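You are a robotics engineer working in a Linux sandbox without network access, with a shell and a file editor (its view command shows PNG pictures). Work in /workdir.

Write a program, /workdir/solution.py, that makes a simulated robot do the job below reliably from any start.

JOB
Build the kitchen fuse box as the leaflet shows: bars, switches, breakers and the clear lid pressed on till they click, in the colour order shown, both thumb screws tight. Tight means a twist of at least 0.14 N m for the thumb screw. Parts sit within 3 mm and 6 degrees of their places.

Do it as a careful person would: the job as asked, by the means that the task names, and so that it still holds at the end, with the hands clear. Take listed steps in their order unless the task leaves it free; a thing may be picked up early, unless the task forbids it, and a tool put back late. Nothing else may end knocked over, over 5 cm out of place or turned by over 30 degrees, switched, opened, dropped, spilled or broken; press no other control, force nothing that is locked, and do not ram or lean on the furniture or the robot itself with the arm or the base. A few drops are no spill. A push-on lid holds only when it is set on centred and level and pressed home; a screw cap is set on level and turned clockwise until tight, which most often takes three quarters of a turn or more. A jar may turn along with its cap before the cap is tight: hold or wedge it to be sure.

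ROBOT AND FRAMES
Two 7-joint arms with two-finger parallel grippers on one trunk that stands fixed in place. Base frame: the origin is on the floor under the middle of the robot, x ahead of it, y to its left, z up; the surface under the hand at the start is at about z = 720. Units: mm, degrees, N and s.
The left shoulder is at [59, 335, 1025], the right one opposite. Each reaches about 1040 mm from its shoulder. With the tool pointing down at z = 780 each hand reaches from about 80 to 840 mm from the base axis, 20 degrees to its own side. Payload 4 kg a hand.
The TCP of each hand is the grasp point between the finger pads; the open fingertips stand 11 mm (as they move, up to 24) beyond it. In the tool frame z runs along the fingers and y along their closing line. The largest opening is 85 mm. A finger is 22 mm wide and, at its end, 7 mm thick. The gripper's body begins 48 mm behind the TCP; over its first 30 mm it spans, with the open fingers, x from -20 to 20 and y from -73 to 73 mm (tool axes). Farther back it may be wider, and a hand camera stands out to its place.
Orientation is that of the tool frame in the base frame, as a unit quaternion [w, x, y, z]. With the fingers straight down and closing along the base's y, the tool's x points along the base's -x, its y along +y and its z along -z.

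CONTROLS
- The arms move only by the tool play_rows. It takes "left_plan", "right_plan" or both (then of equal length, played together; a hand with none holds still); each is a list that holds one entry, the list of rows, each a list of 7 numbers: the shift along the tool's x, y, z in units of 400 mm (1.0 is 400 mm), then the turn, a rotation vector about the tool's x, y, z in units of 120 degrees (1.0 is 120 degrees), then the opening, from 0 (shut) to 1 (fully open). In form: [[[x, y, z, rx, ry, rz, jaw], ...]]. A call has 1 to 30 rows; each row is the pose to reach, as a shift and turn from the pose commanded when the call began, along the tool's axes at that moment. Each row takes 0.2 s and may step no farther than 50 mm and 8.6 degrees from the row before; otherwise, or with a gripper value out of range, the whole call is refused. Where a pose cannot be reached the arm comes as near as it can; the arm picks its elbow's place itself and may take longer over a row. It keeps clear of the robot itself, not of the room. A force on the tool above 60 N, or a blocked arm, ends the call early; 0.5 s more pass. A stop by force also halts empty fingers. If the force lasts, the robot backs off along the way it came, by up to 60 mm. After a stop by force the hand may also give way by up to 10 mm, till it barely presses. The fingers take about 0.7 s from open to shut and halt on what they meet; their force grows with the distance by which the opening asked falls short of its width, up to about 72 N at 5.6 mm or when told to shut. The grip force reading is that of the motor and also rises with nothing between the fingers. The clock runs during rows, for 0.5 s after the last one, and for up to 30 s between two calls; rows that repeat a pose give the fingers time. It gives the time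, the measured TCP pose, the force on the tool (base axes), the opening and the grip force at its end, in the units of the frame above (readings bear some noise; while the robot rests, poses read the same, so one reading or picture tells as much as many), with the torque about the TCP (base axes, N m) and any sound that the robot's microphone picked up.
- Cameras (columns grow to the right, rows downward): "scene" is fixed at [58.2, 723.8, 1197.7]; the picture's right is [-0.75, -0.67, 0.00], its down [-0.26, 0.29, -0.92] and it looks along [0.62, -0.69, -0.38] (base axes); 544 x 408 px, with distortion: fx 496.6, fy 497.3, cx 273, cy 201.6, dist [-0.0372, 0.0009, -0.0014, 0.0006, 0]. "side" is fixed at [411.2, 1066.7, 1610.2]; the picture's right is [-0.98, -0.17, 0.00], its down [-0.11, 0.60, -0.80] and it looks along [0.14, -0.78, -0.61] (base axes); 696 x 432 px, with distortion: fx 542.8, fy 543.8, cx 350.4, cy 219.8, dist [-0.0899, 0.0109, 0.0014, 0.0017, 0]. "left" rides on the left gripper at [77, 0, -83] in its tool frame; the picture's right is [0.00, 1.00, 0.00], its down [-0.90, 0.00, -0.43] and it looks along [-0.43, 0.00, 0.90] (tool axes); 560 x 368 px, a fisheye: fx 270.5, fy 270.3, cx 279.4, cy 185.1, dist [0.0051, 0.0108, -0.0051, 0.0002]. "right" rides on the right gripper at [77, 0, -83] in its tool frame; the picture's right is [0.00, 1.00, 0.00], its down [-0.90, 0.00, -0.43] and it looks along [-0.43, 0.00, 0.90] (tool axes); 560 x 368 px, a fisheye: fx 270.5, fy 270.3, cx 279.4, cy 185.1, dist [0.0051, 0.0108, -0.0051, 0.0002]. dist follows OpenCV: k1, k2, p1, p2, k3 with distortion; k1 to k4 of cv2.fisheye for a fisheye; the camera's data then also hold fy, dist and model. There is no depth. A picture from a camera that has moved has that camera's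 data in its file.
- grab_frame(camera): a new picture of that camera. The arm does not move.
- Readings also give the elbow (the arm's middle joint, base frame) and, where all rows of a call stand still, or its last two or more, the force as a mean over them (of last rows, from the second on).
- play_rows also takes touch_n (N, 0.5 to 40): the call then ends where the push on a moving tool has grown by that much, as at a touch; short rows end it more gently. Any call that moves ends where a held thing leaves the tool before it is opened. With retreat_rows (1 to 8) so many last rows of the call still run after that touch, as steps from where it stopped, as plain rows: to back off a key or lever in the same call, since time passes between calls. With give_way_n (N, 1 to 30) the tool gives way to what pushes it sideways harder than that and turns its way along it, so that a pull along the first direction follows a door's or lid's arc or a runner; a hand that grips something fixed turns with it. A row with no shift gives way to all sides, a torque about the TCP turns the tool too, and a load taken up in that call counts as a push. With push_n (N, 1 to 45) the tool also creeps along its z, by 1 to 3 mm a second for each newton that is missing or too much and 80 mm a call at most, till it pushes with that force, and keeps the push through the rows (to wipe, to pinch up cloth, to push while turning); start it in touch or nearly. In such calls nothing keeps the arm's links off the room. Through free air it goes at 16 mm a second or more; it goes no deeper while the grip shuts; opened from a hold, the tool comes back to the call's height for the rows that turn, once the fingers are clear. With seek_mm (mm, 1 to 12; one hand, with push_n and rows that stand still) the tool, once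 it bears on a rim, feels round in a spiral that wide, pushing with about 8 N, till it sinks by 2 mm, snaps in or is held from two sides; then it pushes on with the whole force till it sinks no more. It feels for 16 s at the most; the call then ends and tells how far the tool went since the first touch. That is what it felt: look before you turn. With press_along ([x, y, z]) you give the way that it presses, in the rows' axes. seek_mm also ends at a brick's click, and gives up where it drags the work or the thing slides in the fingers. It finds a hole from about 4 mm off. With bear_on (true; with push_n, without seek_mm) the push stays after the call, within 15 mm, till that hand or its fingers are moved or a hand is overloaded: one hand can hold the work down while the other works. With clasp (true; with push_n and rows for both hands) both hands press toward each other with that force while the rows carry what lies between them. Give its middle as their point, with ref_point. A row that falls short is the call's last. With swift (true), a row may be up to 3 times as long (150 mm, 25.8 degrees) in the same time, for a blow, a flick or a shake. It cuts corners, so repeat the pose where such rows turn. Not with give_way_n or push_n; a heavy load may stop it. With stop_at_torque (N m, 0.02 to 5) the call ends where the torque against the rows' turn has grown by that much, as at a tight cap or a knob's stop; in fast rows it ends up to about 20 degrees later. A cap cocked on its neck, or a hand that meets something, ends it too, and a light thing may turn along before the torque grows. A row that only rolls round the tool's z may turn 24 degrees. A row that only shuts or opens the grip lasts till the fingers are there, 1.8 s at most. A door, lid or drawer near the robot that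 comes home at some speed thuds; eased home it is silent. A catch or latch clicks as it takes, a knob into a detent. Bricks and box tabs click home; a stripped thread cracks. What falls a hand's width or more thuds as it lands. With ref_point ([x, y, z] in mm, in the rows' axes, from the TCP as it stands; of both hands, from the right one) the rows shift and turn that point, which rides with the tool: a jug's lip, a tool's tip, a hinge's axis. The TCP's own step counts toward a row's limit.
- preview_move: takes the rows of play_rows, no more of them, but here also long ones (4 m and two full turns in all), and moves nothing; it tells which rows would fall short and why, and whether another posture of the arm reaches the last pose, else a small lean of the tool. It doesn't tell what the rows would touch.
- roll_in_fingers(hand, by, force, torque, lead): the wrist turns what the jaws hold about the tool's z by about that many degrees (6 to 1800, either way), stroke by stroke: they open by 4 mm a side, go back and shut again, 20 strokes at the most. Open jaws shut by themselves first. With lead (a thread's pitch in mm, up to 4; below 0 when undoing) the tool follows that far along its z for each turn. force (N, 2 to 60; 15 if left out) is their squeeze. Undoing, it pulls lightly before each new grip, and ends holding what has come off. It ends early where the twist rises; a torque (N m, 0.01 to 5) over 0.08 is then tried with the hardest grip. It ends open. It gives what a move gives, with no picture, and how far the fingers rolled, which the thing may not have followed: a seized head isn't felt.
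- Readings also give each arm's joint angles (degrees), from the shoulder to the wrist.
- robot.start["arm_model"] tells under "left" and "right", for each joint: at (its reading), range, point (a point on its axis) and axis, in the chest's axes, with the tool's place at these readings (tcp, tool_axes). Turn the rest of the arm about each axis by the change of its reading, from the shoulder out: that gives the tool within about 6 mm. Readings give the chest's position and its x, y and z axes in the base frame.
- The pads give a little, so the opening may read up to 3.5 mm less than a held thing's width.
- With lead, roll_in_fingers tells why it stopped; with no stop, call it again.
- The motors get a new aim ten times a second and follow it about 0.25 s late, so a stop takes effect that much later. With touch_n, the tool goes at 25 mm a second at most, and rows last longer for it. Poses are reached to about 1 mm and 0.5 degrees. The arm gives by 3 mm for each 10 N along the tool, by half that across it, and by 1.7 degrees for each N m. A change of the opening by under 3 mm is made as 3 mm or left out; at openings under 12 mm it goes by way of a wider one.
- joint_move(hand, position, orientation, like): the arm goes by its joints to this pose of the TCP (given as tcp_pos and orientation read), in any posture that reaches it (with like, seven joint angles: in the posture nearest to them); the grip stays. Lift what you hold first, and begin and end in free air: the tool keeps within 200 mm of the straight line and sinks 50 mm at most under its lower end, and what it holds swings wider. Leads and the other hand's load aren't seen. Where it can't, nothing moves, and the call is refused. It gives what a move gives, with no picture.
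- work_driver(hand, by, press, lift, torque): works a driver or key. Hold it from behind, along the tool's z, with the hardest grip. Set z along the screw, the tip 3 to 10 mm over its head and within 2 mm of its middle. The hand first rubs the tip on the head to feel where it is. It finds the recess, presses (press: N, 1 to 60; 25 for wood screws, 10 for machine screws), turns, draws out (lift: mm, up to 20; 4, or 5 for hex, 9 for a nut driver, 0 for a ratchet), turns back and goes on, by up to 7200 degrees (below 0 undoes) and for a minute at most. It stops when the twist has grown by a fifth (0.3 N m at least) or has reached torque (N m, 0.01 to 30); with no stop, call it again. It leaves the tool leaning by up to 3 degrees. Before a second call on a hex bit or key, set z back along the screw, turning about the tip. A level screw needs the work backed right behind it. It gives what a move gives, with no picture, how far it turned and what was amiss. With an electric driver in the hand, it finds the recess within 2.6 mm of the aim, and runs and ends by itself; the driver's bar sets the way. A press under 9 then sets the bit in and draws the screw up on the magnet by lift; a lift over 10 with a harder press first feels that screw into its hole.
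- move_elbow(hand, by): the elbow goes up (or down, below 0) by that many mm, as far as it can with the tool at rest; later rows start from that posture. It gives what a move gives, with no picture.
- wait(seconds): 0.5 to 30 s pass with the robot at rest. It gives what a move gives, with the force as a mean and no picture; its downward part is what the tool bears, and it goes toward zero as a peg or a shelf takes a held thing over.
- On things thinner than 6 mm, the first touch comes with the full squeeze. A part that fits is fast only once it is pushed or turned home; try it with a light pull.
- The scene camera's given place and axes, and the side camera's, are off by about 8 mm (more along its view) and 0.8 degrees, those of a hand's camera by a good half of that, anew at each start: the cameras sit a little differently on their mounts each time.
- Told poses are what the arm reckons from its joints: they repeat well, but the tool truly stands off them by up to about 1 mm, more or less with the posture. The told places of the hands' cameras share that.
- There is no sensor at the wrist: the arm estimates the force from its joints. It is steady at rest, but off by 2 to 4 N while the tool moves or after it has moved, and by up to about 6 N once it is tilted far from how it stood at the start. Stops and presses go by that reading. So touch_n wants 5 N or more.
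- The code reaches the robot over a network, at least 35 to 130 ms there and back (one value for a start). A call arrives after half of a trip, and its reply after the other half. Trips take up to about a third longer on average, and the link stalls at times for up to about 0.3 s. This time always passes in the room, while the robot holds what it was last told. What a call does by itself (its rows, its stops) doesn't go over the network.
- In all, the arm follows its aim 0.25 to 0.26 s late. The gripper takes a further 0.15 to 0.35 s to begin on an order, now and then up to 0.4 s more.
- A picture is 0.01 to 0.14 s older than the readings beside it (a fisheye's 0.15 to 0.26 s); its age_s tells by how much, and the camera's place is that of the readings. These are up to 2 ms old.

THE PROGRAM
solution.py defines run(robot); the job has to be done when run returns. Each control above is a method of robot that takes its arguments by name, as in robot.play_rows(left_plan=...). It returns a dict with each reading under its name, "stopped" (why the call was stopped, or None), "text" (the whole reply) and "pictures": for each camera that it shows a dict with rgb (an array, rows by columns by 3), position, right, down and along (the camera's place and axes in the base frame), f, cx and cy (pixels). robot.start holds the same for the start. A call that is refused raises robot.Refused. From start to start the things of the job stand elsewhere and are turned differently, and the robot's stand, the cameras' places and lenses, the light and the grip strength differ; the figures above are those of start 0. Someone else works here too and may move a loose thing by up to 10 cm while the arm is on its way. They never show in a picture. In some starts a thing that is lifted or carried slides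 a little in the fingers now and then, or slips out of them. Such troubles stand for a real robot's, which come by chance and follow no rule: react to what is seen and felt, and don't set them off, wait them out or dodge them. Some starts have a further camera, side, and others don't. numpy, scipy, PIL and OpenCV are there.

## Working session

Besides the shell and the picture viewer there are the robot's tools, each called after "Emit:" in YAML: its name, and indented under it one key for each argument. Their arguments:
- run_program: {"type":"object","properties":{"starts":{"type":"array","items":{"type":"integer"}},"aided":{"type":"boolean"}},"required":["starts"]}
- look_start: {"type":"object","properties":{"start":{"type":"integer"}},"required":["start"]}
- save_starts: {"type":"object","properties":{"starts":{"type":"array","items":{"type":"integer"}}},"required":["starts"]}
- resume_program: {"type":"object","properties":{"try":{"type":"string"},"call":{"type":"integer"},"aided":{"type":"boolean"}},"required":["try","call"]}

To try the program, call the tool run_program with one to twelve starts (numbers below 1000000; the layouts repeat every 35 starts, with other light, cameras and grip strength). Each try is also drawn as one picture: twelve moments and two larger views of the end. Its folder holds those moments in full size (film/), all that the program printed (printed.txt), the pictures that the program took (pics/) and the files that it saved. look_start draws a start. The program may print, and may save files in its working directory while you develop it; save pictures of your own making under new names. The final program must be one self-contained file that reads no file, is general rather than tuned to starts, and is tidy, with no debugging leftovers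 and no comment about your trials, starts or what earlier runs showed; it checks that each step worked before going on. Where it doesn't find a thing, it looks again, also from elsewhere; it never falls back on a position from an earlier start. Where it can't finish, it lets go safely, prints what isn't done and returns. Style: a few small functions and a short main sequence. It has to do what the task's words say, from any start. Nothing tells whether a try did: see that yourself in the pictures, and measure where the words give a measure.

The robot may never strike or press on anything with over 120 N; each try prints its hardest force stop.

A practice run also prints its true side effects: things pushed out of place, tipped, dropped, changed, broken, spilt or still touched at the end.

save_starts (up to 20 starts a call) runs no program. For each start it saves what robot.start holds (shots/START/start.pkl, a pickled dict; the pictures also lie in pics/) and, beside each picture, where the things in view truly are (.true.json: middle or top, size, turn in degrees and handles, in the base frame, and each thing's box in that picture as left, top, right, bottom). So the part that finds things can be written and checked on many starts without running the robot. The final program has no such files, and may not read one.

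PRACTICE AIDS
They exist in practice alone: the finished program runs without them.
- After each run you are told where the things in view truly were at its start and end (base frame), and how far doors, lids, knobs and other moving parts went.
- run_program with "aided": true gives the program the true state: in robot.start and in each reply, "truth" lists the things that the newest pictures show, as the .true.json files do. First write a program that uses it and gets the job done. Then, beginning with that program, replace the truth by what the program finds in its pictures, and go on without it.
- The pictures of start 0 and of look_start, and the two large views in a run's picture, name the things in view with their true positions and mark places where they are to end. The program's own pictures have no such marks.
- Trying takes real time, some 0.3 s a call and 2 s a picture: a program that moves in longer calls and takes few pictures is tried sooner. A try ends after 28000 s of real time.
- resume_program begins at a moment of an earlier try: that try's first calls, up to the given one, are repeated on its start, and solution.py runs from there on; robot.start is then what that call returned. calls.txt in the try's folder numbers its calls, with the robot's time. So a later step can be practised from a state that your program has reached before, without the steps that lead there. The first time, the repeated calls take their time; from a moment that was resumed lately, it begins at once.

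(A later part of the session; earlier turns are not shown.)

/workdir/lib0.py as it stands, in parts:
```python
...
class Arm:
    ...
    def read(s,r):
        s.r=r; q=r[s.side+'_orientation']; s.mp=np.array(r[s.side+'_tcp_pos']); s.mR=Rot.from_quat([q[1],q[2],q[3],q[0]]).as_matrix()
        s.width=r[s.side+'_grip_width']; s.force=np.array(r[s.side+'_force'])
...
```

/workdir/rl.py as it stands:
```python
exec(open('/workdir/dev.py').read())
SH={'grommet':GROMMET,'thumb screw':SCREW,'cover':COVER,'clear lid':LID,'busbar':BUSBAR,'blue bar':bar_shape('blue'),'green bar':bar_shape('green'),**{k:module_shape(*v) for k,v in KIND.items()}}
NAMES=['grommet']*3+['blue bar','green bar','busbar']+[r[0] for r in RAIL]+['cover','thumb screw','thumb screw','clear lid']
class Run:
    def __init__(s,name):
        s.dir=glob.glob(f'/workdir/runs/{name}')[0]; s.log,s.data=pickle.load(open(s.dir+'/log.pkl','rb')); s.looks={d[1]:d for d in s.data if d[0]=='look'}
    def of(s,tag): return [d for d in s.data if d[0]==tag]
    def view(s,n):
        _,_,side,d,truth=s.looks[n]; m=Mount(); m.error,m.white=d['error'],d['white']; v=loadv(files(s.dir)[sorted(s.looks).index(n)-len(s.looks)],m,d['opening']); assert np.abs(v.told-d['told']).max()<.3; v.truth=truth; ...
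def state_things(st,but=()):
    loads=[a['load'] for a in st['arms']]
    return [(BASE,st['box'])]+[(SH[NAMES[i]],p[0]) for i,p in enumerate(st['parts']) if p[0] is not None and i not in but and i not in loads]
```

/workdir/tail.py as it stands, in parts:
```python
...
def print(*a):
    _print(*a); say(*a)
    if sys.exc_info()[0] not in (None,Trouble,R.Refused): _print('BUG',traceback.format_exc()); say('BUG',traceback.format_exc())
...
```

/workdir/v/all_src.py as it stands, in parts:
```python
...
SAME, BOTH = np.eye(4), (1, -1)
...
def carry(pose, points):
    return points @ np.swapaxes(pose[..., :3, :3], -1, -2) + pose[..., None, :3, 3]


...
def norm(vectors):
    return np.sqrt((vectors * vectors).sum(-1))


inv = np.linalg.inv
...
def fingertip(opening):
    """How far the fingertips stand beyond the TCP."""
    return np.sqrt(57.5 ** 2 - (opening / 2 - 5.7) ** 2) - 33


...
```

View /workdir/v/a.png

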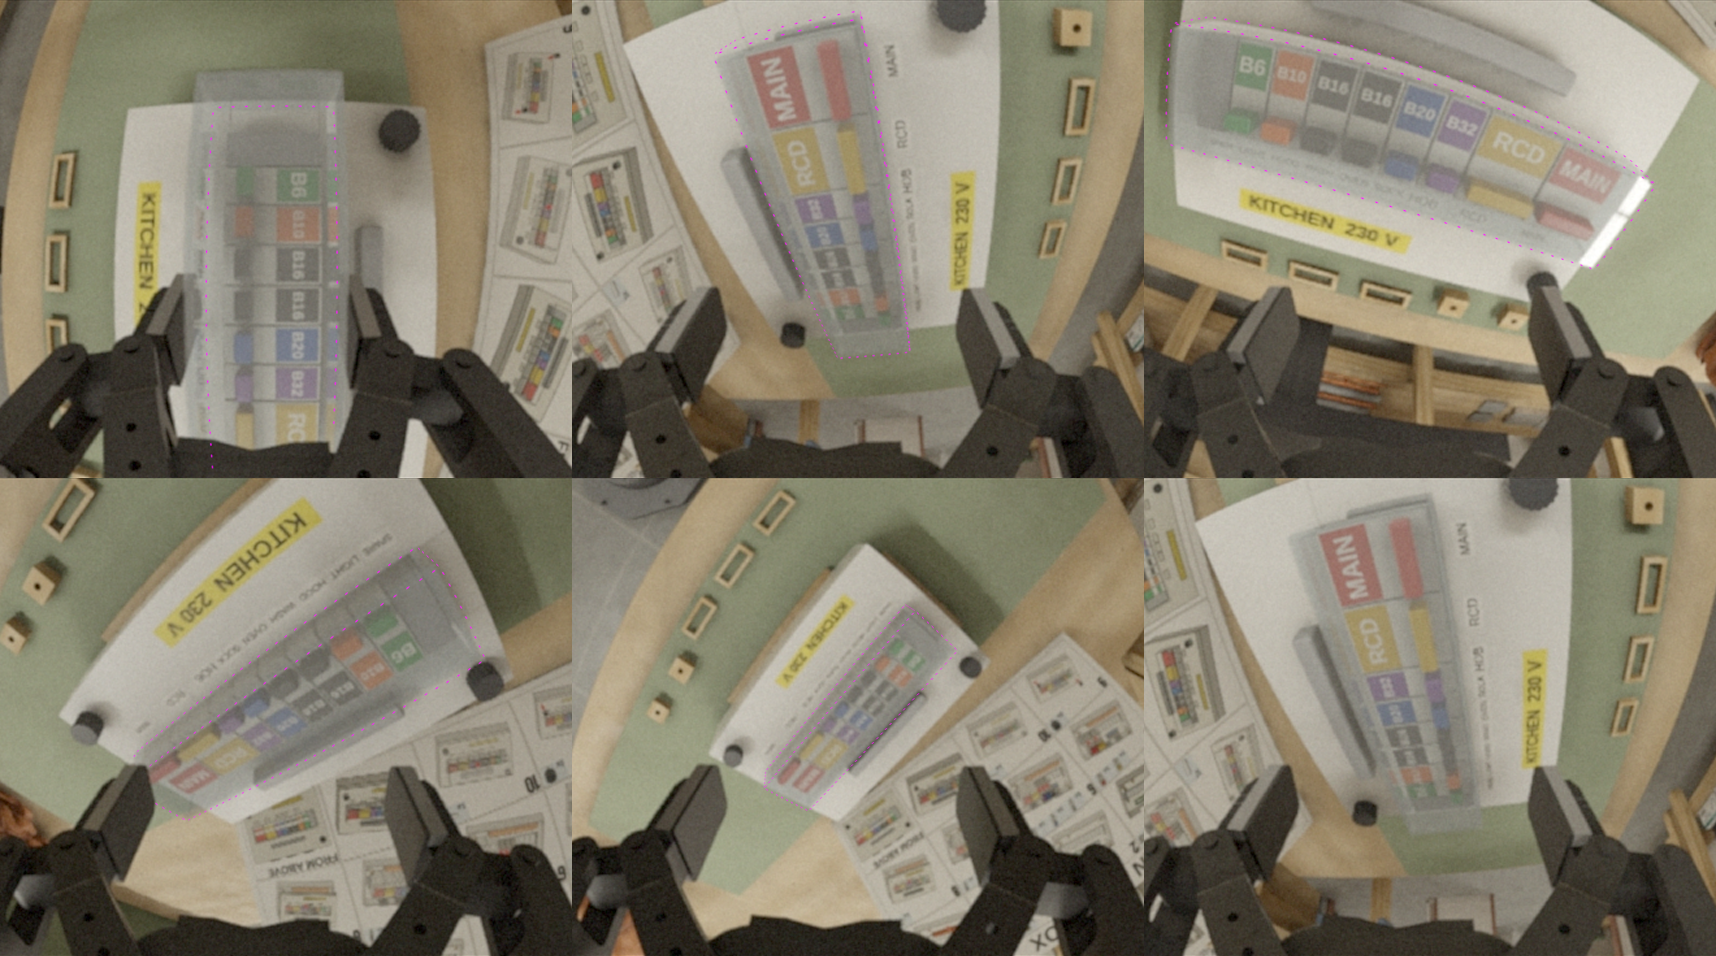

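```bash
cd /workdir && cat > t53.py <<'EOF'
exec(open('rl.py').read())
for d in sorted(glob.glob('runs/02[258]_*')):
    r=Run(d.split('/')[-1]); L={n:(name,kw,rep) for n,name,kw,rep in r.log}
    loads=r.of('load'); box=r.of('state')[-1][3]['box']
    for n,name,kw,rep in r.log:
        if 'push_n' in kw and 'push_n' not in L[n+1][1]:
            ld=[l for l in loads if l[1]<n][-1]; side='left' if 'left_plan' in kw else 'right'
            P=lambda k:np.array(L[k][2][side+'_tcp_pos']); F=lambda k:np.array(L[k][2][side+'_force'])
            g=inv(ld[4]); low=carry(g,np.array([(s*11,0,fingertip(ld[5])) for s in BOTH]))[:,2].min()
            bad=norm((P(n+2)-P(n+1))[:2])>2 or P(n+3)[2]-P(n+2)[2]<26
            if ld[2]=='clear lid' or (bad and 'snap' in rep['text']):
                print(d[5:],ld[2],'push',kw['push_n'],'snap' in rep['text'],'lean',round(np.degrees(np.arccos(-g[2,2]))),'y',g[1,3].round(),'low',low.round(1),'open',P(n+2)-P(n+1),F(n+2),'up',(P(n+3)-P(n+2))[2].round(),F(n+3))
EOF
OMP_NUM_THREADS=1 python3 t53.py; sed -n '/HOP clear lid/,$p' runs/028_start140/dev.txt | sed 's/ M \[[^]]*\]//' | grep -v "\. joint" | cut -c1-150 | head -18
```

```text
022_start55 blue bar push 25 True lean 29 y -0.0 low 11.5 open [-0.2  0.  -0.2] [-0.9  0.6 -0.2] up 22.0 [0.2 1.4 0.7]
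022_start55 green bar push 25 True lean 15 y 0.0 low 10.0 open [-0.1  0.  -0.2] [ 0.  -1.2 -0.3] up 23.0 [ 0.4  0.2 -1.8]
022_start55 main switch push 35 True lean 0 y 0.0 low 43.2 open [-0.1  0.   0. ] [ 0.5  0.3 -0.3] up 22.0 [ 1.4 -1.5 -0.4]
022_start55 earth leakage switch push 35 True lean 30 y -7.0 low 50.6 open [ 0.  -0.1 -0.1] [ 2.3 -0.3 -2. ] up 22.0 [ 1.7 -0.5 -3.1]
022_start55 purple breaker push 25 True lean 15 y 6.0 low 51.9 open [-0.1  0.  -0.1] [-0.1 -1.   0.1] up 25.0 [ 0.8  0.  -1.6]
022_start55 blue breaker push 25 True lean 15 y 12.0 low 49.7 open [ 0.   0.1 -0.1] [-0.4  0.2 -0.6] up 24.0 [-0.1  0.7  0.1]
022_start55 black breaker push 25 True lean 15 y 5.0 low 51.3 open [0. 0. 0.] [ 1.9  0.1 -1.5] up 21.0 [ 1.4  0.3 -1.7]
022_start55 black breaker push 25 True lean 15 y 6.0 low 52.5 open [-0.1  0.   0. ] [ 0.7 -0.4 -1.1] up 22.0 [ 0.3 -0.9 -2.7]
022_start55 orange breaker push 25 True lean 30 y 3.0 low 51.8 open [-0.1 -0.1 -0.2] [ 1.6 -0.4 -2.4] up 21.0 [ 1.1 -1.6 -2.1]
022_start55 green breaker push 25 True lean 30 y 3.0 low 50.8 open [-0.1 -0.1 -0.1] [ 1.3 -0.4 -1.8] up 22.0 [ 2.1  0.3 -1.9]
022_start55 blank module push 25 True lean 15 y -13.0 low 49.4 open [0.1 0.1 0.1] [-0.2  1.4 -0.4] up 25.0 [-0.3  1.   0. ]
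022_start55 clear lid push 45 False lean 15 y 22.0 low 4.5 open [ 0.3  0.  55.7] [-0.2 -0.3 -0.1] up 154.0 [-0.6 -1.   0.2]
022_start57 blue bar push 25 True lean 30 y 0.0 low 10.9 open [0. 0. 0.] [-0.8  2.   0.3] up 21.0 [ 0.   2.6 -0.9]
022_start57 green bar push 25 True lean 14 y 0.0 low 10.5 open [ 0.   0.  -0.1] [-0.2  0.2  1.3] up 23.0 [1.  1.3 0.9]
022_start57 earth leakage switch push 35 True lean 30 y -5.0 low 51.9 open [0. 0. 0.] [0.4 0.9 0.3] up 23.0 [ 1.   0.9 -2.1]
022_start57 purple breaker push 25 True lean 15 y 5.0 low 51.4 open [-0.1 -0.1 -0.1] [ 0.3  1.5 -1. ] up 24.0 [0.4 0.7 0.5]
022_start57 blue breaker push 25 True lean 15 y 13.0 low 48.7 open [ 0.   0.1 -0.1] [ 0.9 -0.6  1. ] up 26.0 [ 0.2  0.4 -0.3]
022_start57 black breaker push 25 True lean 1 y 6.0 low 52.4 open [0. 0. 0.] [-0.5 -0.4 -0.6] up 23.0 [-0.4 -0.7 -0.6]
022_start57 black breaker push 25 True lean 15 y 6.0 low 50.6 open [0. 0. 0.] [0.1 2.1 0. ] up 23.0 [ 0.9  1.  -0.8]
022_start57 orange breaker push 25 True lean 30 y 3.0 low 52.4 open [-0.1 -0.1  0. ] [ 2.2  0.9 -0.8] up 22.0 [ 2.1  0.8 -1.5]
022_start57 green breaker push 25 True lean 30 y 2.0 low 51.2 open [-0.2 -0.1 -0.2] [ 2.2  1.1 -0.2] up 23.0 [ 0.1  0.2 -0.6]
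022_start57 clear lid push 25 True lean 16 y 21.0 low 4.3 open [ 0.   0.  -0.1] [0.1 0.7 0. ] up 24.0 [ 0.7  0.9 -0.4]
025_start113 blue bar push 25 True lean 29 y -0.0 low 11.3 open [0. 0. 0.] [-1.5 -0.8 -1.3] up 19.0 [ 1.   0.9 -2.6]
025_start113 green bar push 25 True lean 14 y 0.0 low 12.1 open [ 0.  -0.1  0. ] [0.3 0.4 0. ] up 22.0 [ 0.8  0.1 -1. ]
025_start113 main switch push 35 True lean 0 y -0.0 low 44.3 open [-0.1 -0.1 -0.1] [ 1.   1.4 -0.2] up 24.0 [1.4 0.5 0. ]
025_start113 earth leakage switch push 25 True lean 0 y 6.0 low 52.2 open [ 0.   0.  -0.1] [1.5 1.3 0.2] up 24.0 [-0.7  0.5 -0.8]
025_start113 purple breaker push 25 True lean 15 y 6.0 low 53.2 open [-0.1  0.  -0.1] [-0.9  0.5  0. ] up 24.0 [ 0.2  0.9 -1.5]
025_start113 blue breaker push 25 True lean 15 y 11.0 low 48.9 open [-0.1  0.  -0.1] [-0.5  0.9  0. ] up 25.0 [-0.3  0.7 -1.1]
025_start113 black breaker push 25 True lean 15 y 12.0 low 49.5 open [0.  0.1 0. ] [-0.9  1.9 -0.2] up 24.0 [-0.8  1.3 -1.1]
025_start113 black breaker push 25 True lean 15 y 5.0 low 50.9 open [ 0.  -0.1 -0.1] [-1.2 -0.6 -0.3] up 23.0 [ 0.8  0.3 -1.6]
025_start113 orange breaker push 25 True lean 30 y 3.0 low 51.5 open [0. 0. 0.] [-0.1  0.7 -0.5] up 22.0 [-0.1 -0.1 -2.1]
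025_start113 green breaker push 25 True lean 30 y 3.0 low 52.0 open [ 0.  -0.1 -0.1] [0.5 1.2 0.2] up 23.0 [-0.6  0.  -0.4]
025_start113 clear lid push 25 True lean 15 y 21.0 low 4.9 open [0.  0.  0.2] [-1.2  2.1 -0.3] up 24.0 [-1.4  3.2 -1.8]
025_start128 blue bar push 25 True lean 29 y 0.0 low 10.5 open [-0.1  0.  -0.2] [0.3 2.2 0.7] up 23.0 [0.5 1.2 1.2]
025_start128 green bar push 25 True lean 14 y -0.0 low 10.9 open [ 0.   0.  -0.2] [-0.4  0.   1.6] up 26.0 [-0.4  0.7  1.8]
025_start128 main switch push 45 True lean 1 y 0.0 low 42.0 open [0.  0.  0.1] [1.4 0.4 2.1] up 24.0 [0.3 1.  0.3]
025_start128 earth leakage switch push 25 True lean 0 y 6.0 low 51.3 open [0.  0.  0.2] [1.3 1.  1. ] up 26.0 [-0.2  0.9  1.7]
025_start128 blue breaker push 35 True lean 0 y 7.0 low 50.8 open [-0.1  0.  -0.1] [-0.4  0.4  2. ] up 26.0 [-0.7 -0.1  0. ]
025_start128 black breaker push 35 True lean 0 y 7.0 low 51.3 open [-0.1  0.   0. ] [0.3 0.3 2.4] up 25.0 [0.1 1.2 1.1]
025_start128 clear lid push 25 True lean 15 y 24.0 low 0.8 open [-0.6  0.5  0.6] [-3.9  1.2  2.4] up 26.0 [-2.5 -0.5  1.8]
025_start137 blue bar push 25 True lean 15 y 0.0 low 12.9 open [0. 0. 0.] [-1.   0.1 -0.1] up 22.0 [-1.1  0.2 -2.8]
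025_start137 green bar push 25 True lean 14 y -0.0 low 10.6 open [0.  0.  0.1] [ 0.   1.3 -0.1] up 21.0 [0.2 1.6 0.3]
025_start137 main switch push 35 True lean 0 y 0.0 low 42.6 open [ 0.   0.  -0.1] [1.  1.2 0.2] up 23.0 [-0.3  0.7 -0.5]
025_start137 earth leakage switch push 35 True lean 0 y 5.0 low 52.1 open [0. 0. 0.] [0.6 0.5 0.1] up 21.0 [ 1.8  1.  -0.7]
025_start137 purple breaker push 25 True lean 13 y 6.0 low 53.9 open [ 0.   0.  -0.1] [0.  0.9 0.7] up 23.0 [ 0.1  0.6 -0.3]
025_start137 blue breaker push 25 True lean 15 y 12.0 low 48.3 open [-0.1  0.1 -0.2] [-1.6  1.3 -1.7] up 24.0 [-1.6 -0.2 -1.4]
025_start137 black breaker push 25 True lean 15 y 5.0 low 51.4 open [ 0.  -0.1  0. ] [-0.4  1.   0.8] up 24.0 [-0.6  0.8  0. ]
025_start137 black breaker push 25 True lean 15 y 5.0 low 50.5 open [-0.1 -0.1 -0.1] [0.4 0.8 0.8] up 23.0 [ 0.8  0.9 -1. ]
025_start137 orange breaker push 35 True lean 30 y 3.0 low 51.4 open [-0.1  0.  -0.2] [ 0.5  1.  -0.6] up 19.0 [ 0.5  0.6 -0.2]
025_start137 green breaker push 25 True lean 30 y 3.0 low 50.9 open [-0.1  0.  -0.2] [ 0.7  1.1 -0.8] up 22.0 [ 1.1  1.4 -1.5]
025_start137 blank module push 25 True lean 46 y -20.0 low 50.1 open [-0.2  0.  -0.2] [-2.6  0.1 -2.9] up 26.0 [-2.8  0.9 -4.3]
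025_start137 clear lid push 25 True lean 15 y 20.0 low 3.5 open [-0.1  0.  -0.1] [-0.2 -0.1 -2. ] up 21.0 [-0.8 -0.3 -3. ]
025_start138 blue bar push 25 True lean 29 y 0.0 low 11.9 open [-0.3 -0.2  0.6] [ 1.9 -0.4 -0.9] up 22.0 [ 0.1 -1.  -2. ]
025_start138 green bar push 25 True lean 14 y 0.0 low 10.0 open [-0.1  0.  -0.1] [ 2.4 -1.1  0. ] up 22.0 [ 1.4 -0.9 -0.3]
025_start138 main switch push 35 True lean 0 y 0.0 low 42.6 open [0. 0. 0.] [-0.3 -1.4  1.1] up 24.0 [ 0.3 -0.8  0. ]
025_start138 earth leakage switch push 35 True lean 16 y -1.0 low 51.2 open [0. 0. 0.] [ 1.2 -1.2  0. ] up 23.0 [-0.4 -1.  -0.8]
025_start138 purple breaker push 35 True lean 15 y 6.0 low 50.6 open [0. 0. 0.] [ 0.2 -0.3  0.6] up 21.0 [ 0.4 -1.4 -1.5]
025_start138 blue breaker push 25 True lean 15 y 12.0 low 48.0 open [-0.1  0.1 -0.1] [ 0.4 -0.9 -1.7] up 24.0 [ 0.  -0.2 -2.4]
025_start138 black breaker push 25 True lean 15 y 6.0 low 51.2 open [ 0.  -0.1  0. ] [ 0.5 -1.7  0.5] up 24.0 [ 0.2 -1.9 -0.5]
025_start138 black breaker push 25 True lean 15 y 5.0 low 50.2 open [0. 0. 0.] [ 1.3 -1.5  0.5] up 22.0 [-0.6 -1.2 -0.4]
025_start138 orange breaker push 25 True lean 30 y 3.0 low 51.0 open [ 0.  -0.1  0. ] [ 0.  -0.9 -0.5] up 22.0 [ 0.7 -2.1 -0.8]
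025_start138 green breaker push 35 True lean 30 y 3.0 low 51.7 open [-0.1  0.   0. ] [ 0.3 -1.7  0.7] up 19.0 [-0.4 -2.4 -0.9]
025_start138 clear lid push 25 True lean 17 y 23.0 low 4.0 open [ 0.  -0.1  0. ] [-1.9  0.8  2. ] up 25.0 [-2.3 -1.5 -0.3]
028_start140 blue bar push 25 True lean 29 y -0.0 low 12.2 open [-0.1  0.   0. ] [ 0.7 -2.2 -3.6] up 18.0 [-0.1 -0.9 -3.3]
028_start140 green bar push 35 True lean 15 y -0.0 low 10.7 open [-0.1  0.   0. ] [ 1.  -2.1  0.1] up 17.0 [ 1.3 -1.7 -1.4]
028_start140 main switch push 35 True lean 0 y 0.0 low 42.3 open [ 0.   0.  -0.1] [ 0.1 -1.8  0.6] up 24.0 [ 1.1 -0.3 -0.8]
028_start140 earth leakage switch push 35 True lean 0 y 6.0 low 52.7 open [ 0.   0.  -0.1] [ 0.3 -2.4 -1.2] up 22.0 [-0.6 -2.4 -2. ]
028_start140 purple breaker push 35 True lean 15 y 6.0 low 51.5 open [-0.1 -0.1  0. ] [ 0.4 -1.6  0.3] up 20.0 [-0.1 -2.4 -0.8]
028_start140 blue breaker push 35 True lean 15 y 12.0 low 49.2 open [-0.1  0.   0. ] [1.  1.6 2. ] up 24.0 [-0.9  3.4  1.4]
028_start140 black breaker push 25 True lean 15 y 5.0 low 51.7 open [0. 0. 0.] [-1.3 -1.7 -1.2] up 22.0 [ 1.1 -1.7 -0.9]
028_start140 black breaker push 35 True lean 15 y 12.0 low 48.8 open [-0.1  0.1 -0.1] [1.  2.4 0.6] up 24.0 [0.5 1.1 1.8]
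028_start140 orange breaker push 25 True lean 30 y 3.0 low 50.8 open [ 0.  -0.1 -0.1] [-0.6 -4.  -1.6] up 21.0 [-1.8 -2.8 -1.4]
028_start140 green breaker push 25 True lean 30 y 3.0 low 50.9 open [-0.1  0.6 -0.1] [-1.3 -2.3 -1.3] up 20.0 [-2.  -3.8 -3.2]
028_start140 blank module push 25 True lean 30 y 3.0 low 51.5 open [ 0.1 -0.3 -0.1] [-0.2 -1.9 -1.6] up 20.0 [-0.8 -3.3 -2.4]
028_start140 clear lid push 45 False lean 14 y 28.0 low 4.8 open [ 0.6 -0.5 56.7] [-0.8  0.8  0. ] up -2.0 [-2.4  1.4  0. ]
028_start140 clear lid push 25 True lean 15 y 21.0 low 4.5 open [ 0.   0.  -0.1] [-0.4  1.2  1.8] up 26.0 [-1.   0.8  0.8]
028_start141 blue bar push 25 True lean 15 y -0.0 low 12.5 open [-0.1  0.  -0.2] [-0.7 -0.5  1.7] up 26.0 [-0.4 -1.3  1.3]
028_start141 green bar push 35 True lean 13 y -0.0 low 10.5 open [-0.1  0.  -0.1] [ 0.8 -1.5  1.9] up 23.0 [-0.3 -1.7  1.5]
028_start141 main switch push 35 True lean 15 y 0.0 low 40.4 open [ 0.  -0.1  0. ] [2.  2.3 0.6] up 21.0 [ 1.   1.  -0.1]
028_start141 earth leakage switch push 45 True lean 34 y 12.0 low 56.9 open [0.  0.  0.1] [ 0.6 -0.6  3.4] up 25.0 [-0.6 -0.9  2.6]
028_start141 purple breaker push 35 True lean 30 y 3.0 low 50.8 open [ 0.  -0.1  0. ] [ 1.   1.  -0.3] up 19.0 [ 0.3  2.  -1.4]
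028_start141 clear lid push 25 True lean 3 y 20.0 low 1.6 open [-0.8  0.1 -0.6] [-0.9 -2.6  1.5] up 31.0 [-0.2 -2.8  1.3]
028_start145 blue bar push 25 True lean 34 y -0.0 low 9.8 open [-0.1 -0.1  0. ] [ 2.1 -3.1  1.8] up 24.0 [ 1.8 -1.5 -1.8]
028_start145 green bar push 25 True lean 15 y -0.0 low 11.6 open [ 0.  -0.1 -0.1] [-0.2 -0.2 -0.1] up 24.0 [ 0.3 -0.5  0.2]
028_start145 main switch push 35 True lean 0 y -0.0 low 43.0 open [0.1 0.  0.1] [ 1.7 -0.6 -1.1] up 24.0 [ 0.7 -0.2  0.8]
028_start145 earth leakage switch push 35 True lean 0 y 5.0 low 52.4 open [-0.1  0.  -0.1] [-1.4 -1.1  0. ] up 25.0 [ 0.3 -2.  -0.8]
028_start145 blue breaker push 25 True lean 1 y 5.0 low 52.7 open [-0.1  0.  -0.1] [-2.1 -0.8  0.1] up 26.0 [-1.3  2.  -1.8]
028_start145 black breaker push 25 True lean 0 y 5.0 low 53.0 open [-0.1  0.  -0.1] [-0.8 -0.6 -1.2] up 24.0 [-0.2 -0.1 -0.9]
028_start145 orange breaker push 25 True lean 1 y 7.0 low 52.6 open [-0.1  0.  -0.1] [ 0.7 -0.6 -1. ] up 23.0 [-1.6 -0.5 -0.9]
028_start145 green breaker push 25 True lean 15 y 6.0 low 52.5 open [ 0.  -0.1  0.1] [-0.7 -1.   0.1] up 25.0 [ 1.6 -0.9  1.6]
028_start145 blank module push 35 True lean 15 y 6.0 low 51.7 open [ 0.  -0.1  0.1] [ 1.  -0.1 -1.5] up 19.0 [-0.1 -2.8  0.8]
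028_start145 clear lid push 25 True lean 30 y 15.0 low 2.9 open [-3.3  0.7 -1. ] [-7.5 -2.8  0.3] up 2.0 [  7.3   4.  -14.6]
028_start146 blue bar push 25 True lean 15 y -0.0 low 13.7 open [-0.1  0.1 -0.1] [1.7 1.6 1.6] up 25.0 [-0.2  0.7  0.1]
028_start146 green bar push 25 True lean 15 y 0.0 low 10.5 open [-0.1  0.  -0.1] [0.1 1.2 1.4] up 24.0 [ 0.1  1.1 -0.3]
028_start146 main switch push 35 True lean 15 y 0.0 low 41.7 open [-0.1  0.   0. ] [-0.2  1.2 -0.1] up 22.0 [-0.1  0.4 -1.7]
028_start146 earth leakage switch push 25 True lean 15 y 0.0 low 52.0 open [0. 0. 0.] [-1.2 -0.6 -0.6] up 22.0 [-2.5 -0.2 -0.7]
028_start146 purple breaker push 25 True lean 15 y 6.0 low 51.5 open [-0.1  0.   0. ] [-1.1 -0.1  0. ] up 22.0 [-1.1 -1.6 -0.5]
028_start146 black breaker push 25 True lean 30 y 2.0 low 51.4 open [ 0.   0.  -0.1] [-1.3 -1.1 -0.8] up 21.0 [-1.7 -1.2 -0.3]
028_start146 orange breaker push 25 True lean 30 y 3.0 low 51.8 open [0. 0. 0.] [-1.6 -1.9  0.5] up 20.0 [-1.5 -1.8 -0.2]
028_start146 green breaker push 25 True lean 30 y 3.0 low 50.7 open [-0.1 -0.1 -0.2] [-2.  -0.3  0.4] up 21.0 [-1.7 -2.2  0. ]
028_start146 clear lid push 25 True lean 14 y 22.0 low 6.8 open [0.  0.  0.1] [-0.4 -0.1  1.5] up 26.0 [ 0.5  0.  -0.1]
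028_start147 blue bar push 25 True lean 29 y -0.0 low 11.5 open [-0.1  0.  -0.1] [ 0.  -0.4  0.3] up 23.0 [ 0.2  0.7 -1.4]
028_start147 green bar push 25 True lean 14 y 0.0 low 10.3 open [-0.1  0.  -0.1] [ 0.7 -1.4  0.1] up 24.0 [-0.2 -2.2 -1.9]
028_start147 main switch push 35 True lean 0 y 0.0 low 41.7 open [-0.1  0.  -0.1] [ 0.3 -2.1  0.3] up 24.0 [ 0.8 -0.8 -0.8]
028_start147 earth leakage switch push 25 True lean 0 y 5.0 low 51.7 open [ 0.  -0.1 -0.1] [ 0.  -0.9  0. ] up 26.0 [ 0.4 -2.6 -0.9]
028_start147 purple breaker push 35 True lean 1 y 7.0 low 51.4 open [-0.1  0.   0.1] [ 2.1 -1.7  0.7] up 23.0 [ 0.9 -1.9  0. ]
028_start147 blue breaker push 25 True lean 1 y 6.0 low 50.9 open [-0.1 -0.1 -0.2] [ 0.3 -1.  -0.7] up 24.0 [ 0.7 -1.9 -0.7]
028_start147 black breaker push 25 True lean 15 y 6.0 low 50.9 open [0. 0. 0.] [ 1.5 -1.  -0.5] up 23.0 [ 0.3 -2.9  1.3]
028_start147 black breaker push 25 True lean 15 y 5.0 low 52.6 open [-0.1 -0.1  0. ] [-0.1 -1.1  0. ] up 24.0 [-0.1 -1.   0. ]
028_start147 orange breaker push 35 True lean 15 y 6.0 low 50.7 open [-0.1 -0.1 -0.1] [ 0.6 -1.8  1.6] up 21.0 [ 0.8 -2.8 -0.2]
028_start147 green breaker push 25 True lean 15 y 6.0 low 51.3 open [-0.1  0.1  0. ] [ 0.3 -2.1  0.7] up 24.0 [ 0.8 -1.9  0.6]
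028_start147 blank module push 25 True lean 15 y 5.0 low 51.6 open [ 0.  -0.1 -0.1] [ 0.2 -1.4 -0.2] up 22.0 [ 1.3 -0.4  0.7]
028_start147 clear lid push 25 True lean 15 y 18.0 low 4.0 open [-0.7  0.5 -0.1] [-0.3 -0.6  0.1] up 26.0 [ 0.3 -2.1 -0.9]
028_start149 blue bar push 25 True lean 30 y 1.0 low 11.8 open [-0.1 -0.1 -0.2] [1.1 1.3 2.6] up 24.0 [0.6 1.6 1.1]
028_start149 green bar push 25 True lean 15 y 0.0 low 8.0 open [0. 0. 0.] [-1.5 -3.2 -0.5] up 22.0 [-3.3 -1.9 -0.1]
028_start149 main switch push 25 True lean 15 y 0.0 low 40.9 open [ 0.  -0.1  0. ] [0.1 1.2 1.8] up 26.0 [-0.5  0.4  0.6]
028_start149 earth leakage switch push 25 True lean 16 y 6.0 low 58.8 open [0. 0. 0.] [-1.9 -2.2  0.7] up 25.0 [-1.8 -2.5 -0.5]
028_start149 purple breaker push 25 True lean 15 y 6.0 low 51.6 open [ 0.  -0.1  0. ] [-0.8  1.6  2.2] up 25.0 [-1.   0.5  0.3]
028_start149 blue breaker push 25 True lean 15 y 12.0 low 49.8 open [0. 0. 0.] [-0.5 -0.4 -0.2] up 25.0 [-0.2 -1.4  1.5]
028_start149 black breaker push 25 True lean 31 y 17.0 low 47.0 open [-0.1  0.   0. ] [-0.6  0.2 -1.9] up 24.0 [ 0.1  1.9 -0.9]
028_start149 black breaker push 25 True lean 30 y 3.0 low 52.3 open [0. 0. 0.] [0.4 0.9 2.3] up 24.0 [0.2 1.  0.7]
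028_start149 orange breaker push 25 True lean 30 y 3.0 low 52.3 open [ 0.  -0.1  0. ] [-0.9  1.   2.1] up 24.0 [-0.2 -0.1  0.6]
028_start149 green breaker push 25 True lean 30 y 3.0 low 51.6 open [ 0.   0.  -0.1] [0.  0.5 1.7] up 23.0 [0.5 1.1 0.8]
028_start149 clear lid push 25 True lean 15 y 23.0 low 4.9 open [0. 0. 0.] [ 0.  -1.8  2.1] up 26.0 [-1.9 -1.4  0.5]
028_start150 blue bar push 25 True lean 14 y -0.0 low 13.3 open [-0.1  0.  -0.1] [-0.1  1.   1. ] up 24.0 [-2.3  3.2 -3.2]
028_start150 green bar push 35 True lean 15 y 0.0 low 11.5 open [ 0.  -0.1  0. ] [-0.2  2.1  2.2] up 20.0 [-0.1  3.6 -0.3]
028_start150 earth leakage switch push 35 True lean 15 y 1.0 low 52.0 open [-0.1  0.   0. ] [-1.7  0.7  3.3] up 25.0 [-1.8  2.2  0.3]
028_start150 purple breaker push 25 True lean 15 y 3.0 low 52.0 open [0. 0. 0.] [0.2 1.  1.7] up 26.0 [ 0.1  2.6 -1. ]
028_start150 blue breaker push 25 True lean 15 y 11.0 low 49.9 open [-0.1  0.1  0. ] [1.  2.1 1.8] up 26.0 [ 0.   0.  -1.8]
028_start150 black breaker push 25 True lean 15 y 6.0 low 52.0 open [-0.1 -0.1 -0.1] [-2.3  1.3  2.3] up 25.0 [-0.6  0.3  0. ]
028_start150 black breaker push 35 True lean 14 y 7.0 low 52.9 open [0. 0. 0.] [-1.5  1.9  2.3] up 21.0 [0.2 0.8 0.7]
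028_start150 orange breaker push 25 True lean 30 y 3.0 low 52.0 open [-0.1 -0.1 -0.1] [-1.1  2.2  1.6] up 25.0 [-1.5  1.5 -0.4]
028_start150 green breaker push 25 True lean 30 y 3.0 low 52.9 open [ 0.1 -0.2 -0.1] [-0.9  3.3  2.3] up 23.0 [-0.1  2.2  1.5]
028_start150 blank module push 25 True lean 0 y -7.0 low 53.0 open [0.  0.1 0. ] [-0.8  2.5 -0.3] up 25.0 [-2.5  0.4 -0.9]
028_start150 clear lid push 25 True lean 16 y 24.0 low 3.4 open [0.4 0.4 0.5] [-2.2  2.6  0.7] up 25.0 [-1.1  2.2 -1.8]
028_start151 blue bar push 25 True lean 29 y 0.0 low 7.5 open [0. 0. 0.] [-0.3  0.7 -1.5] up 20.0 [ 1.3  0.3 -1.9]
028_start151 green bar push 25 True lean 14 y -0.0 low 8.5 open [-0.2 -0.1 -0.2] [ 0.4  0.1 -0.8] up 22.0 [ 1.4 -0.4 -1. ]
028_start151 main switch push 35 True lean 0 y 0.0 low 42.3 open [ 0.1 -0.1  0.1] [ 0.6  1.  -0.1] up 22.0 [-0.2  1.  -0.3]
028_start151 earth leakage switch push 35 True lean 0 y 5.0 low 51.1 open [0. 0. 0.] [ 0.6  2.1 -0.2] up 22.0 [ 0.6  0.8 -1.1]
028_start151 purple breaker push 35 True lean 15 y 4.0 low 50.8 open [ 0.   0.  -0.1] [0.3 2.1 1. ] up 21.0 [-0.4  1.3 -0.4]
028_start151 blue breaker push 25 True lean 15 y 12.0 low 46.4 open [ 0.   0.1 -0.2] [ 1.5 -2.3 -0.1] up 25.0 [ 0.5 -1.3 -1.8]
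028_start151 black breaker push 25 True lean 15 y 5.0 low 49.6 open [ 0.  -0.1 -0.1] [1.4 2.  0.5] up 25.0 [0.8 2.3 1.1]
028_start151 black breaker push 25 True lean 13 y 6.0 low 54.3 open [ 0.  -0.1  0. ] [-0.2  1.9 -0.2] up 22.0 [ 1.   2.2 -0.6]
028_start151 orange breaker push 25 True lean 30 y 2.0 low 51.7 open [ 0.   0.  -0.1] [ 1.7  2.7 -0.5] up 23.0 [ 1.6  2.6 -0.6]
028_start151 green breaker push 25 True lean 30 y 2.0 low 52.0 open [0.1 0.  0. ] [ 0.2  2.3 -0.5] up 21.0 [ 0.5  2.3 -1.2]
028_start151 blank module push 25 True lean 30 y 2.0 low 50.4 open [0. 0. 0.] [1.1 3.6 1.1] up 22.0 [ 1.1  2.7 -0.3]
028_start151 clear lid push 25 True lean 16 y 25.0 low 1.0 open [-0.1 -0.2  0. ] [ 0.5 -1.2 -0.7] up 24.0 [ 1.8 -1.6 -0.9]
028_start152 blue bar push 25 True lean 29 y 0.0 low 12.0 open [-0.1  0.   0. ] [-2.6 -1.9  0.9] up 23.0 [-1.  -2.5  1.3]
028_start152 green bar push 35 True lean 15 y 0.0 low 10.4 open [ 0.   0.  -0.1] [1.2 1.  1. ] up 21.0 [ 0.6  0.1 -1.5]
028_start152 main switch push 35 True lean 0 y -0.0 low 44.1 open [ 0.  -0.1  0.1] [ 1.  -0.1  0.7] up 24.0 [ 1.4 -0.6 -1.7]
028_start152 earth leakage switch push 35 True lean 0 y 5.0 low 52.1 open [0.  0.  0.1] [ 1.1 -0.5  0.4] up 23.0 [ 1.4 -1.1 -2. ]
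028_start152 purple breaker push 25 True lean 2 y 7.0 low 58.1 open [ 0.  -0.1  0. ] [ 0.5 -1.   0.1] up 24.0 [ 0.7 -0.6 -1.7]
028_start152 black breaker push 35 True lean 15 y 13.0 low 49.9 open [-0.1  0.  -0.1] [-0.6 -1.6  0.5] up 20.0 [-0.1 -1.9 -1.7]
028_start152 black breaker push 25 True lean 12 y 8.0 low 56.5 open [-0.1 -0.1 -0.2] [ 0.4 -0.1  1. ] up 25.0 [ 0.2 -0.6 -1.3]
028_start152 orange breaker push 25 True lean 15 y 6.0 low 51.5 open [0. 0. 0.] [-0.9 -0.2  0.1] up 22.0 [ 0.9  0.6 -1.2]
028_start152 green breaker push 25 True lean 15 y 6.0 low 52.0 open [0.  0.  0.1] [ 1.1 -0.3  0.9] up 23.0 [-0.2 -1.3 -1.4]
028_start152 blank module push 25 True lean 14 y 7.0 low 53.5 open [0. 0. 0.] [0.8 0.5 0.3] up 23.0 [ 0.2 -1.4 -1.9]
028_start152 clear lid push 25 True lean 15 y 14.0 low 5.8 open [0.  0.  0.1] [1.6 0.  0.8] up 26.0 [ 0.   0.1 -2. ]
028_start153 blue bar push 25 True lean 14 y 0.0 low 15.7 open [-0.1 -0.1  0. ] [ 1.1 -1.2  0.8] up 25.0 [ 1.2 -0.4 -0.2]
028_start153 green bar push 25 True lean 15 y -0.0 low 13.0 open [ 0.   0.1 -0.1] [ 1.6 -2.3  1.9] up 25.0 [ 1.7 -0.5  1.2]
028_start153 earth leakage switch push 45 True lean 30 y 11.0 low 53.3 open [-0.1  0.   0. ] [ 2.  -0.6  0.3] up 23.0 [ 0.7 -2.1 -0.1]
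028_start153 purple breaker push 25 True lean 30 y 3.0 low 51.2 open [ 0.  -0.1 -0.1] [ 0.4  0.4 -0.1] up 22.0 [ 0.7  1.5 -1.8]
028_start153 clear lid push 25 True lean 1 y 20.0 low 5.9 open [-2.8 -0.2 -1.2] [-5.3 -0.9  1. ] up 29.0 [ 0.4 -1.2 -0.3]
028_start154 blue bar push 25 True lean 15 y -0.0 low 7.6 open [0. 0. 0.] [ 0.4  0.2 -0.7] up 23.0 [-0.1 -0.4 -1.5]
028_start154 green bar push 25 True lean 14 y -0.0 low 10.3 open [-0.1  0.   0. ] [-0.8  0.2  0.4] up 22.0 [0.7 1.4 1. ]
028_start154 main switch push 35 True lean 0 y -0.0 low 42.5 open [-0.1  0.   0. ] [-0.1  1.4  0.2] up 23.0 [0.4 0.9 0.9]
028_start154 earth leakage switch push 35 True lean 1 y 5.0 low 51.2 open [-0.1 -0.1  0. ] [1.3 2.8 1.3] up 23.0 [-0.1  2.7  1.7]
028_start154 purple breaker push 25 True lean 15 y 5.0 low 51.2 open [ 0.   0.  -0.1] [2.4 1.2 0.8] up 26.0 [0.6 0.1 0.3]
028_start154 blue breaker push 25 True lean 15 y 12.0 low 48.6 open [-0.1  0.1 -0.1] [ 1.9  0.3 -1.3] up 24.0 [ 1.7 -0.1 -2.6]
028_start154 black breaker push 25 True lean 15 y 5.0 low 51.4 open [-0.1 -0.1  0. ] [2.4 2.5 0. ] up 24.0 [0.3 1.2 0.8]
028_start154 black breaker push 25 True lean 15 y 4.0 low 51.6 open [ 0.  -0.1 -0.1] [-0.4 -0.8  1.3] up 24.0 [1.8 2.4 0.3]
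028_start154 orange breaker push 25 True lean 30 y 2.0 low 51.0 open [-0.1 -0.1 -0.2] [ 1.9 -0.4 -0.1] up 24.0 [ 0.   0.8 -1. ]
028_start154 green breaker push 35 True lean 30 y 2.0 low 51.0 open [0. 0. 0.] [0.1 0.3 1.1] up 19.0 [0.3 0.3 1.1]
028_start154 clear lid push 25 True lean 15 y 21.0 low 4.7 open [ 0.  -0.1  0.1] [ 1.8  1.2 -1.6] up 23.0 [ 1.3  1.2 -2. ]
028_start155 blue bar push 25 True lean 15 y 0.0 low 15.7 open [0. 0. 0.] [-0.6  2.1  1.4] up 23.0 [0.  1.7 0.6]
028_start155 green bar push 35 True lean 15 y -0.0 low 12.7 open [0. 0. 0.] [0.2 0.4 0.1] up 18.0 [-1.   0.7 -0.7]
028_start155 main switch push 25 True lean 0 y -0.0 low 43.6 open [ 0.  -0.1  0. ] [-0.4  1.1  0.1] up 26.0 [-0.1  1.3 -0.8]
028_start155 earth leakage switch push 25 True lean 0 y 4.0 low 51.8 open [0.1 0.  0.1] [-0.7  0.8  0.7] up 23.0 [ 1.   0.9 -0.9]
028_start155 purple breaker push 25 True lean 15 y 5.0 low 52.6 open [-0.1 -0.1 -0.1] [ 0.1 -0.6  1.3] up 25.0 [-0.1 -0.2 -0.5]
028_start155 blue breaker push 25 True lean 15 y 11.0 low 51.1 open [0.  0.1 0. ] [-2.7  1.9 -0.1] up 24.0 [-1.3  0.9 -2.1]
028_start155 black breaker push 35 True lean 15 y 6.0 low 52.1 open [-0.1  0.  -0.1] [0.3 0.1 0.2] up 20.0 [ 0.6 -1.4  0.8]
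028_start155 black breaker push 25 True lean 15 y 6.0 low 52.1 open [ 0.  -0.1  0. ] [-1.5 -1.1 -0.2] up 21.0 [ 0.8 -0.4 -1.3]
028_start155 orange breaker push 25 True lean 30 y 2.0 low 51.8 open [ 0.  -0.1 -0.1] [-1.5 -0.2  1. ] up 23.0 [-0.9 -0.7 -0.3]
028_start155 green breaker push 25 True lean 30 y 3.0 low 51.6 open [ 0.  -0.1  0. ] [ 0.4 -0.2  2. ] up 25.0 [-1.4 -0.5  1.5]
028_start155 blank module push 25 True lean 30 y 2.0 low 52.9 open [ 0.  -0.4  0. ] [-1.1  0.3  1.2] up 23.0 [-1.3 -1.  -0.8]
028_start155 clear lid push 25 True lean 15 y 22.0 low 5.7 open [0. 0. 0.] [-2.   2.3 -0.5] up 24.0 [-1.4  2.5 -1.3]
[906 t1776 r2633] HOP clear lid [548.8 327.5 746. ] up[-0.  0.  1.] yaw-96 left w53 lean 15>15 cost 3.5 to [707.4  10.4 806.5] up [0. 0. 1.]
[911 t1785 r2640]   sight clear lid [ 1.  -0.5  1.1  0.1 -0.  -0. ] [0.58, 0.56] 
[921 t1805 r2664]   load [-4.8 -0.  -2.2  0.1 -0.  -0. ] 0.46 w53.3 g[-0.3 -0.   1. ] 
[921 t1805 r2666]   box [0.18, 1.03, 0.25, -0.08, -0.04, 0.0] [0.42, 0.41]
[925 t1810 r2672]   load [-2.1 -0.   0.5  0.   1.2 -0. ] 0.50 w53.3 g[-0.3  0.   1. ] 
[925 t1810 r2673]   box [0.39, 0.82, 0.09, -0.02, -0.05, -0.03] [0.46, 0.46]
[927 t1814 r2677]    . play_ touch6 [707.  -16.4 833.1] F [-0.5  0.9  1. ] stopped in row 9 (left hand): touch
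[929 t1817 r2681]    . play_ touch6 [706.6 -17.3 830. ] F [ 0.  -0.1 -0.6] stopped in row 5 (left hand): touch
[931 t1820 r2685]    . play_ touch6 [706.6 -14.8 828.3] F [0.1 2.1 2.3] stopped in row 5 (left hand): touch
[933 t1822 r2690]    . play_ touch6 [707.  -18.2 828.7] F [-0.2  1.7  1.2] stopped in row 4 (left hand): touch
[935 t1825 r2694]    . play_ touch6 [706.7 -14.1 827. ] F [-0.9  1.1  3.6] stopped in row 5 (left hand): touch
[935 t1825 r2694]   in at [-0.1  2.   5.8  0.7 -0.2  0.2] release 0.0
[936 t1827 r2699]    . play_ push_25 [706.7 -14.1 826.6] F [-0.4  1.3 25.1] 
[937 t1830 r2704]    . play_ push_35 [706.6 -13.9 826.6] F [-1.7  3.2 35.6] 
[938 t1832 r2710]    . play_ push_45 [707.2 -14.2 825.9] F [-2.   0.8  3. ] stopped in row 8 (left hand): the arm was blocked
[939 t1835 r2716]    . play_ push_45 [707.4 -13.5 825.1] F [-1.3  0.6  4.2] stopped in row 8 (left hand): the arm was blocked
[940 t1836 r2718] Trouble: the clear lid does not click
[946 t1848 r2734]   load [ 7.9  0.1 -2.3 -0.  -6.1  0.1] 0.48 w53.5 g[-0.2 -0.   1. ] 
```

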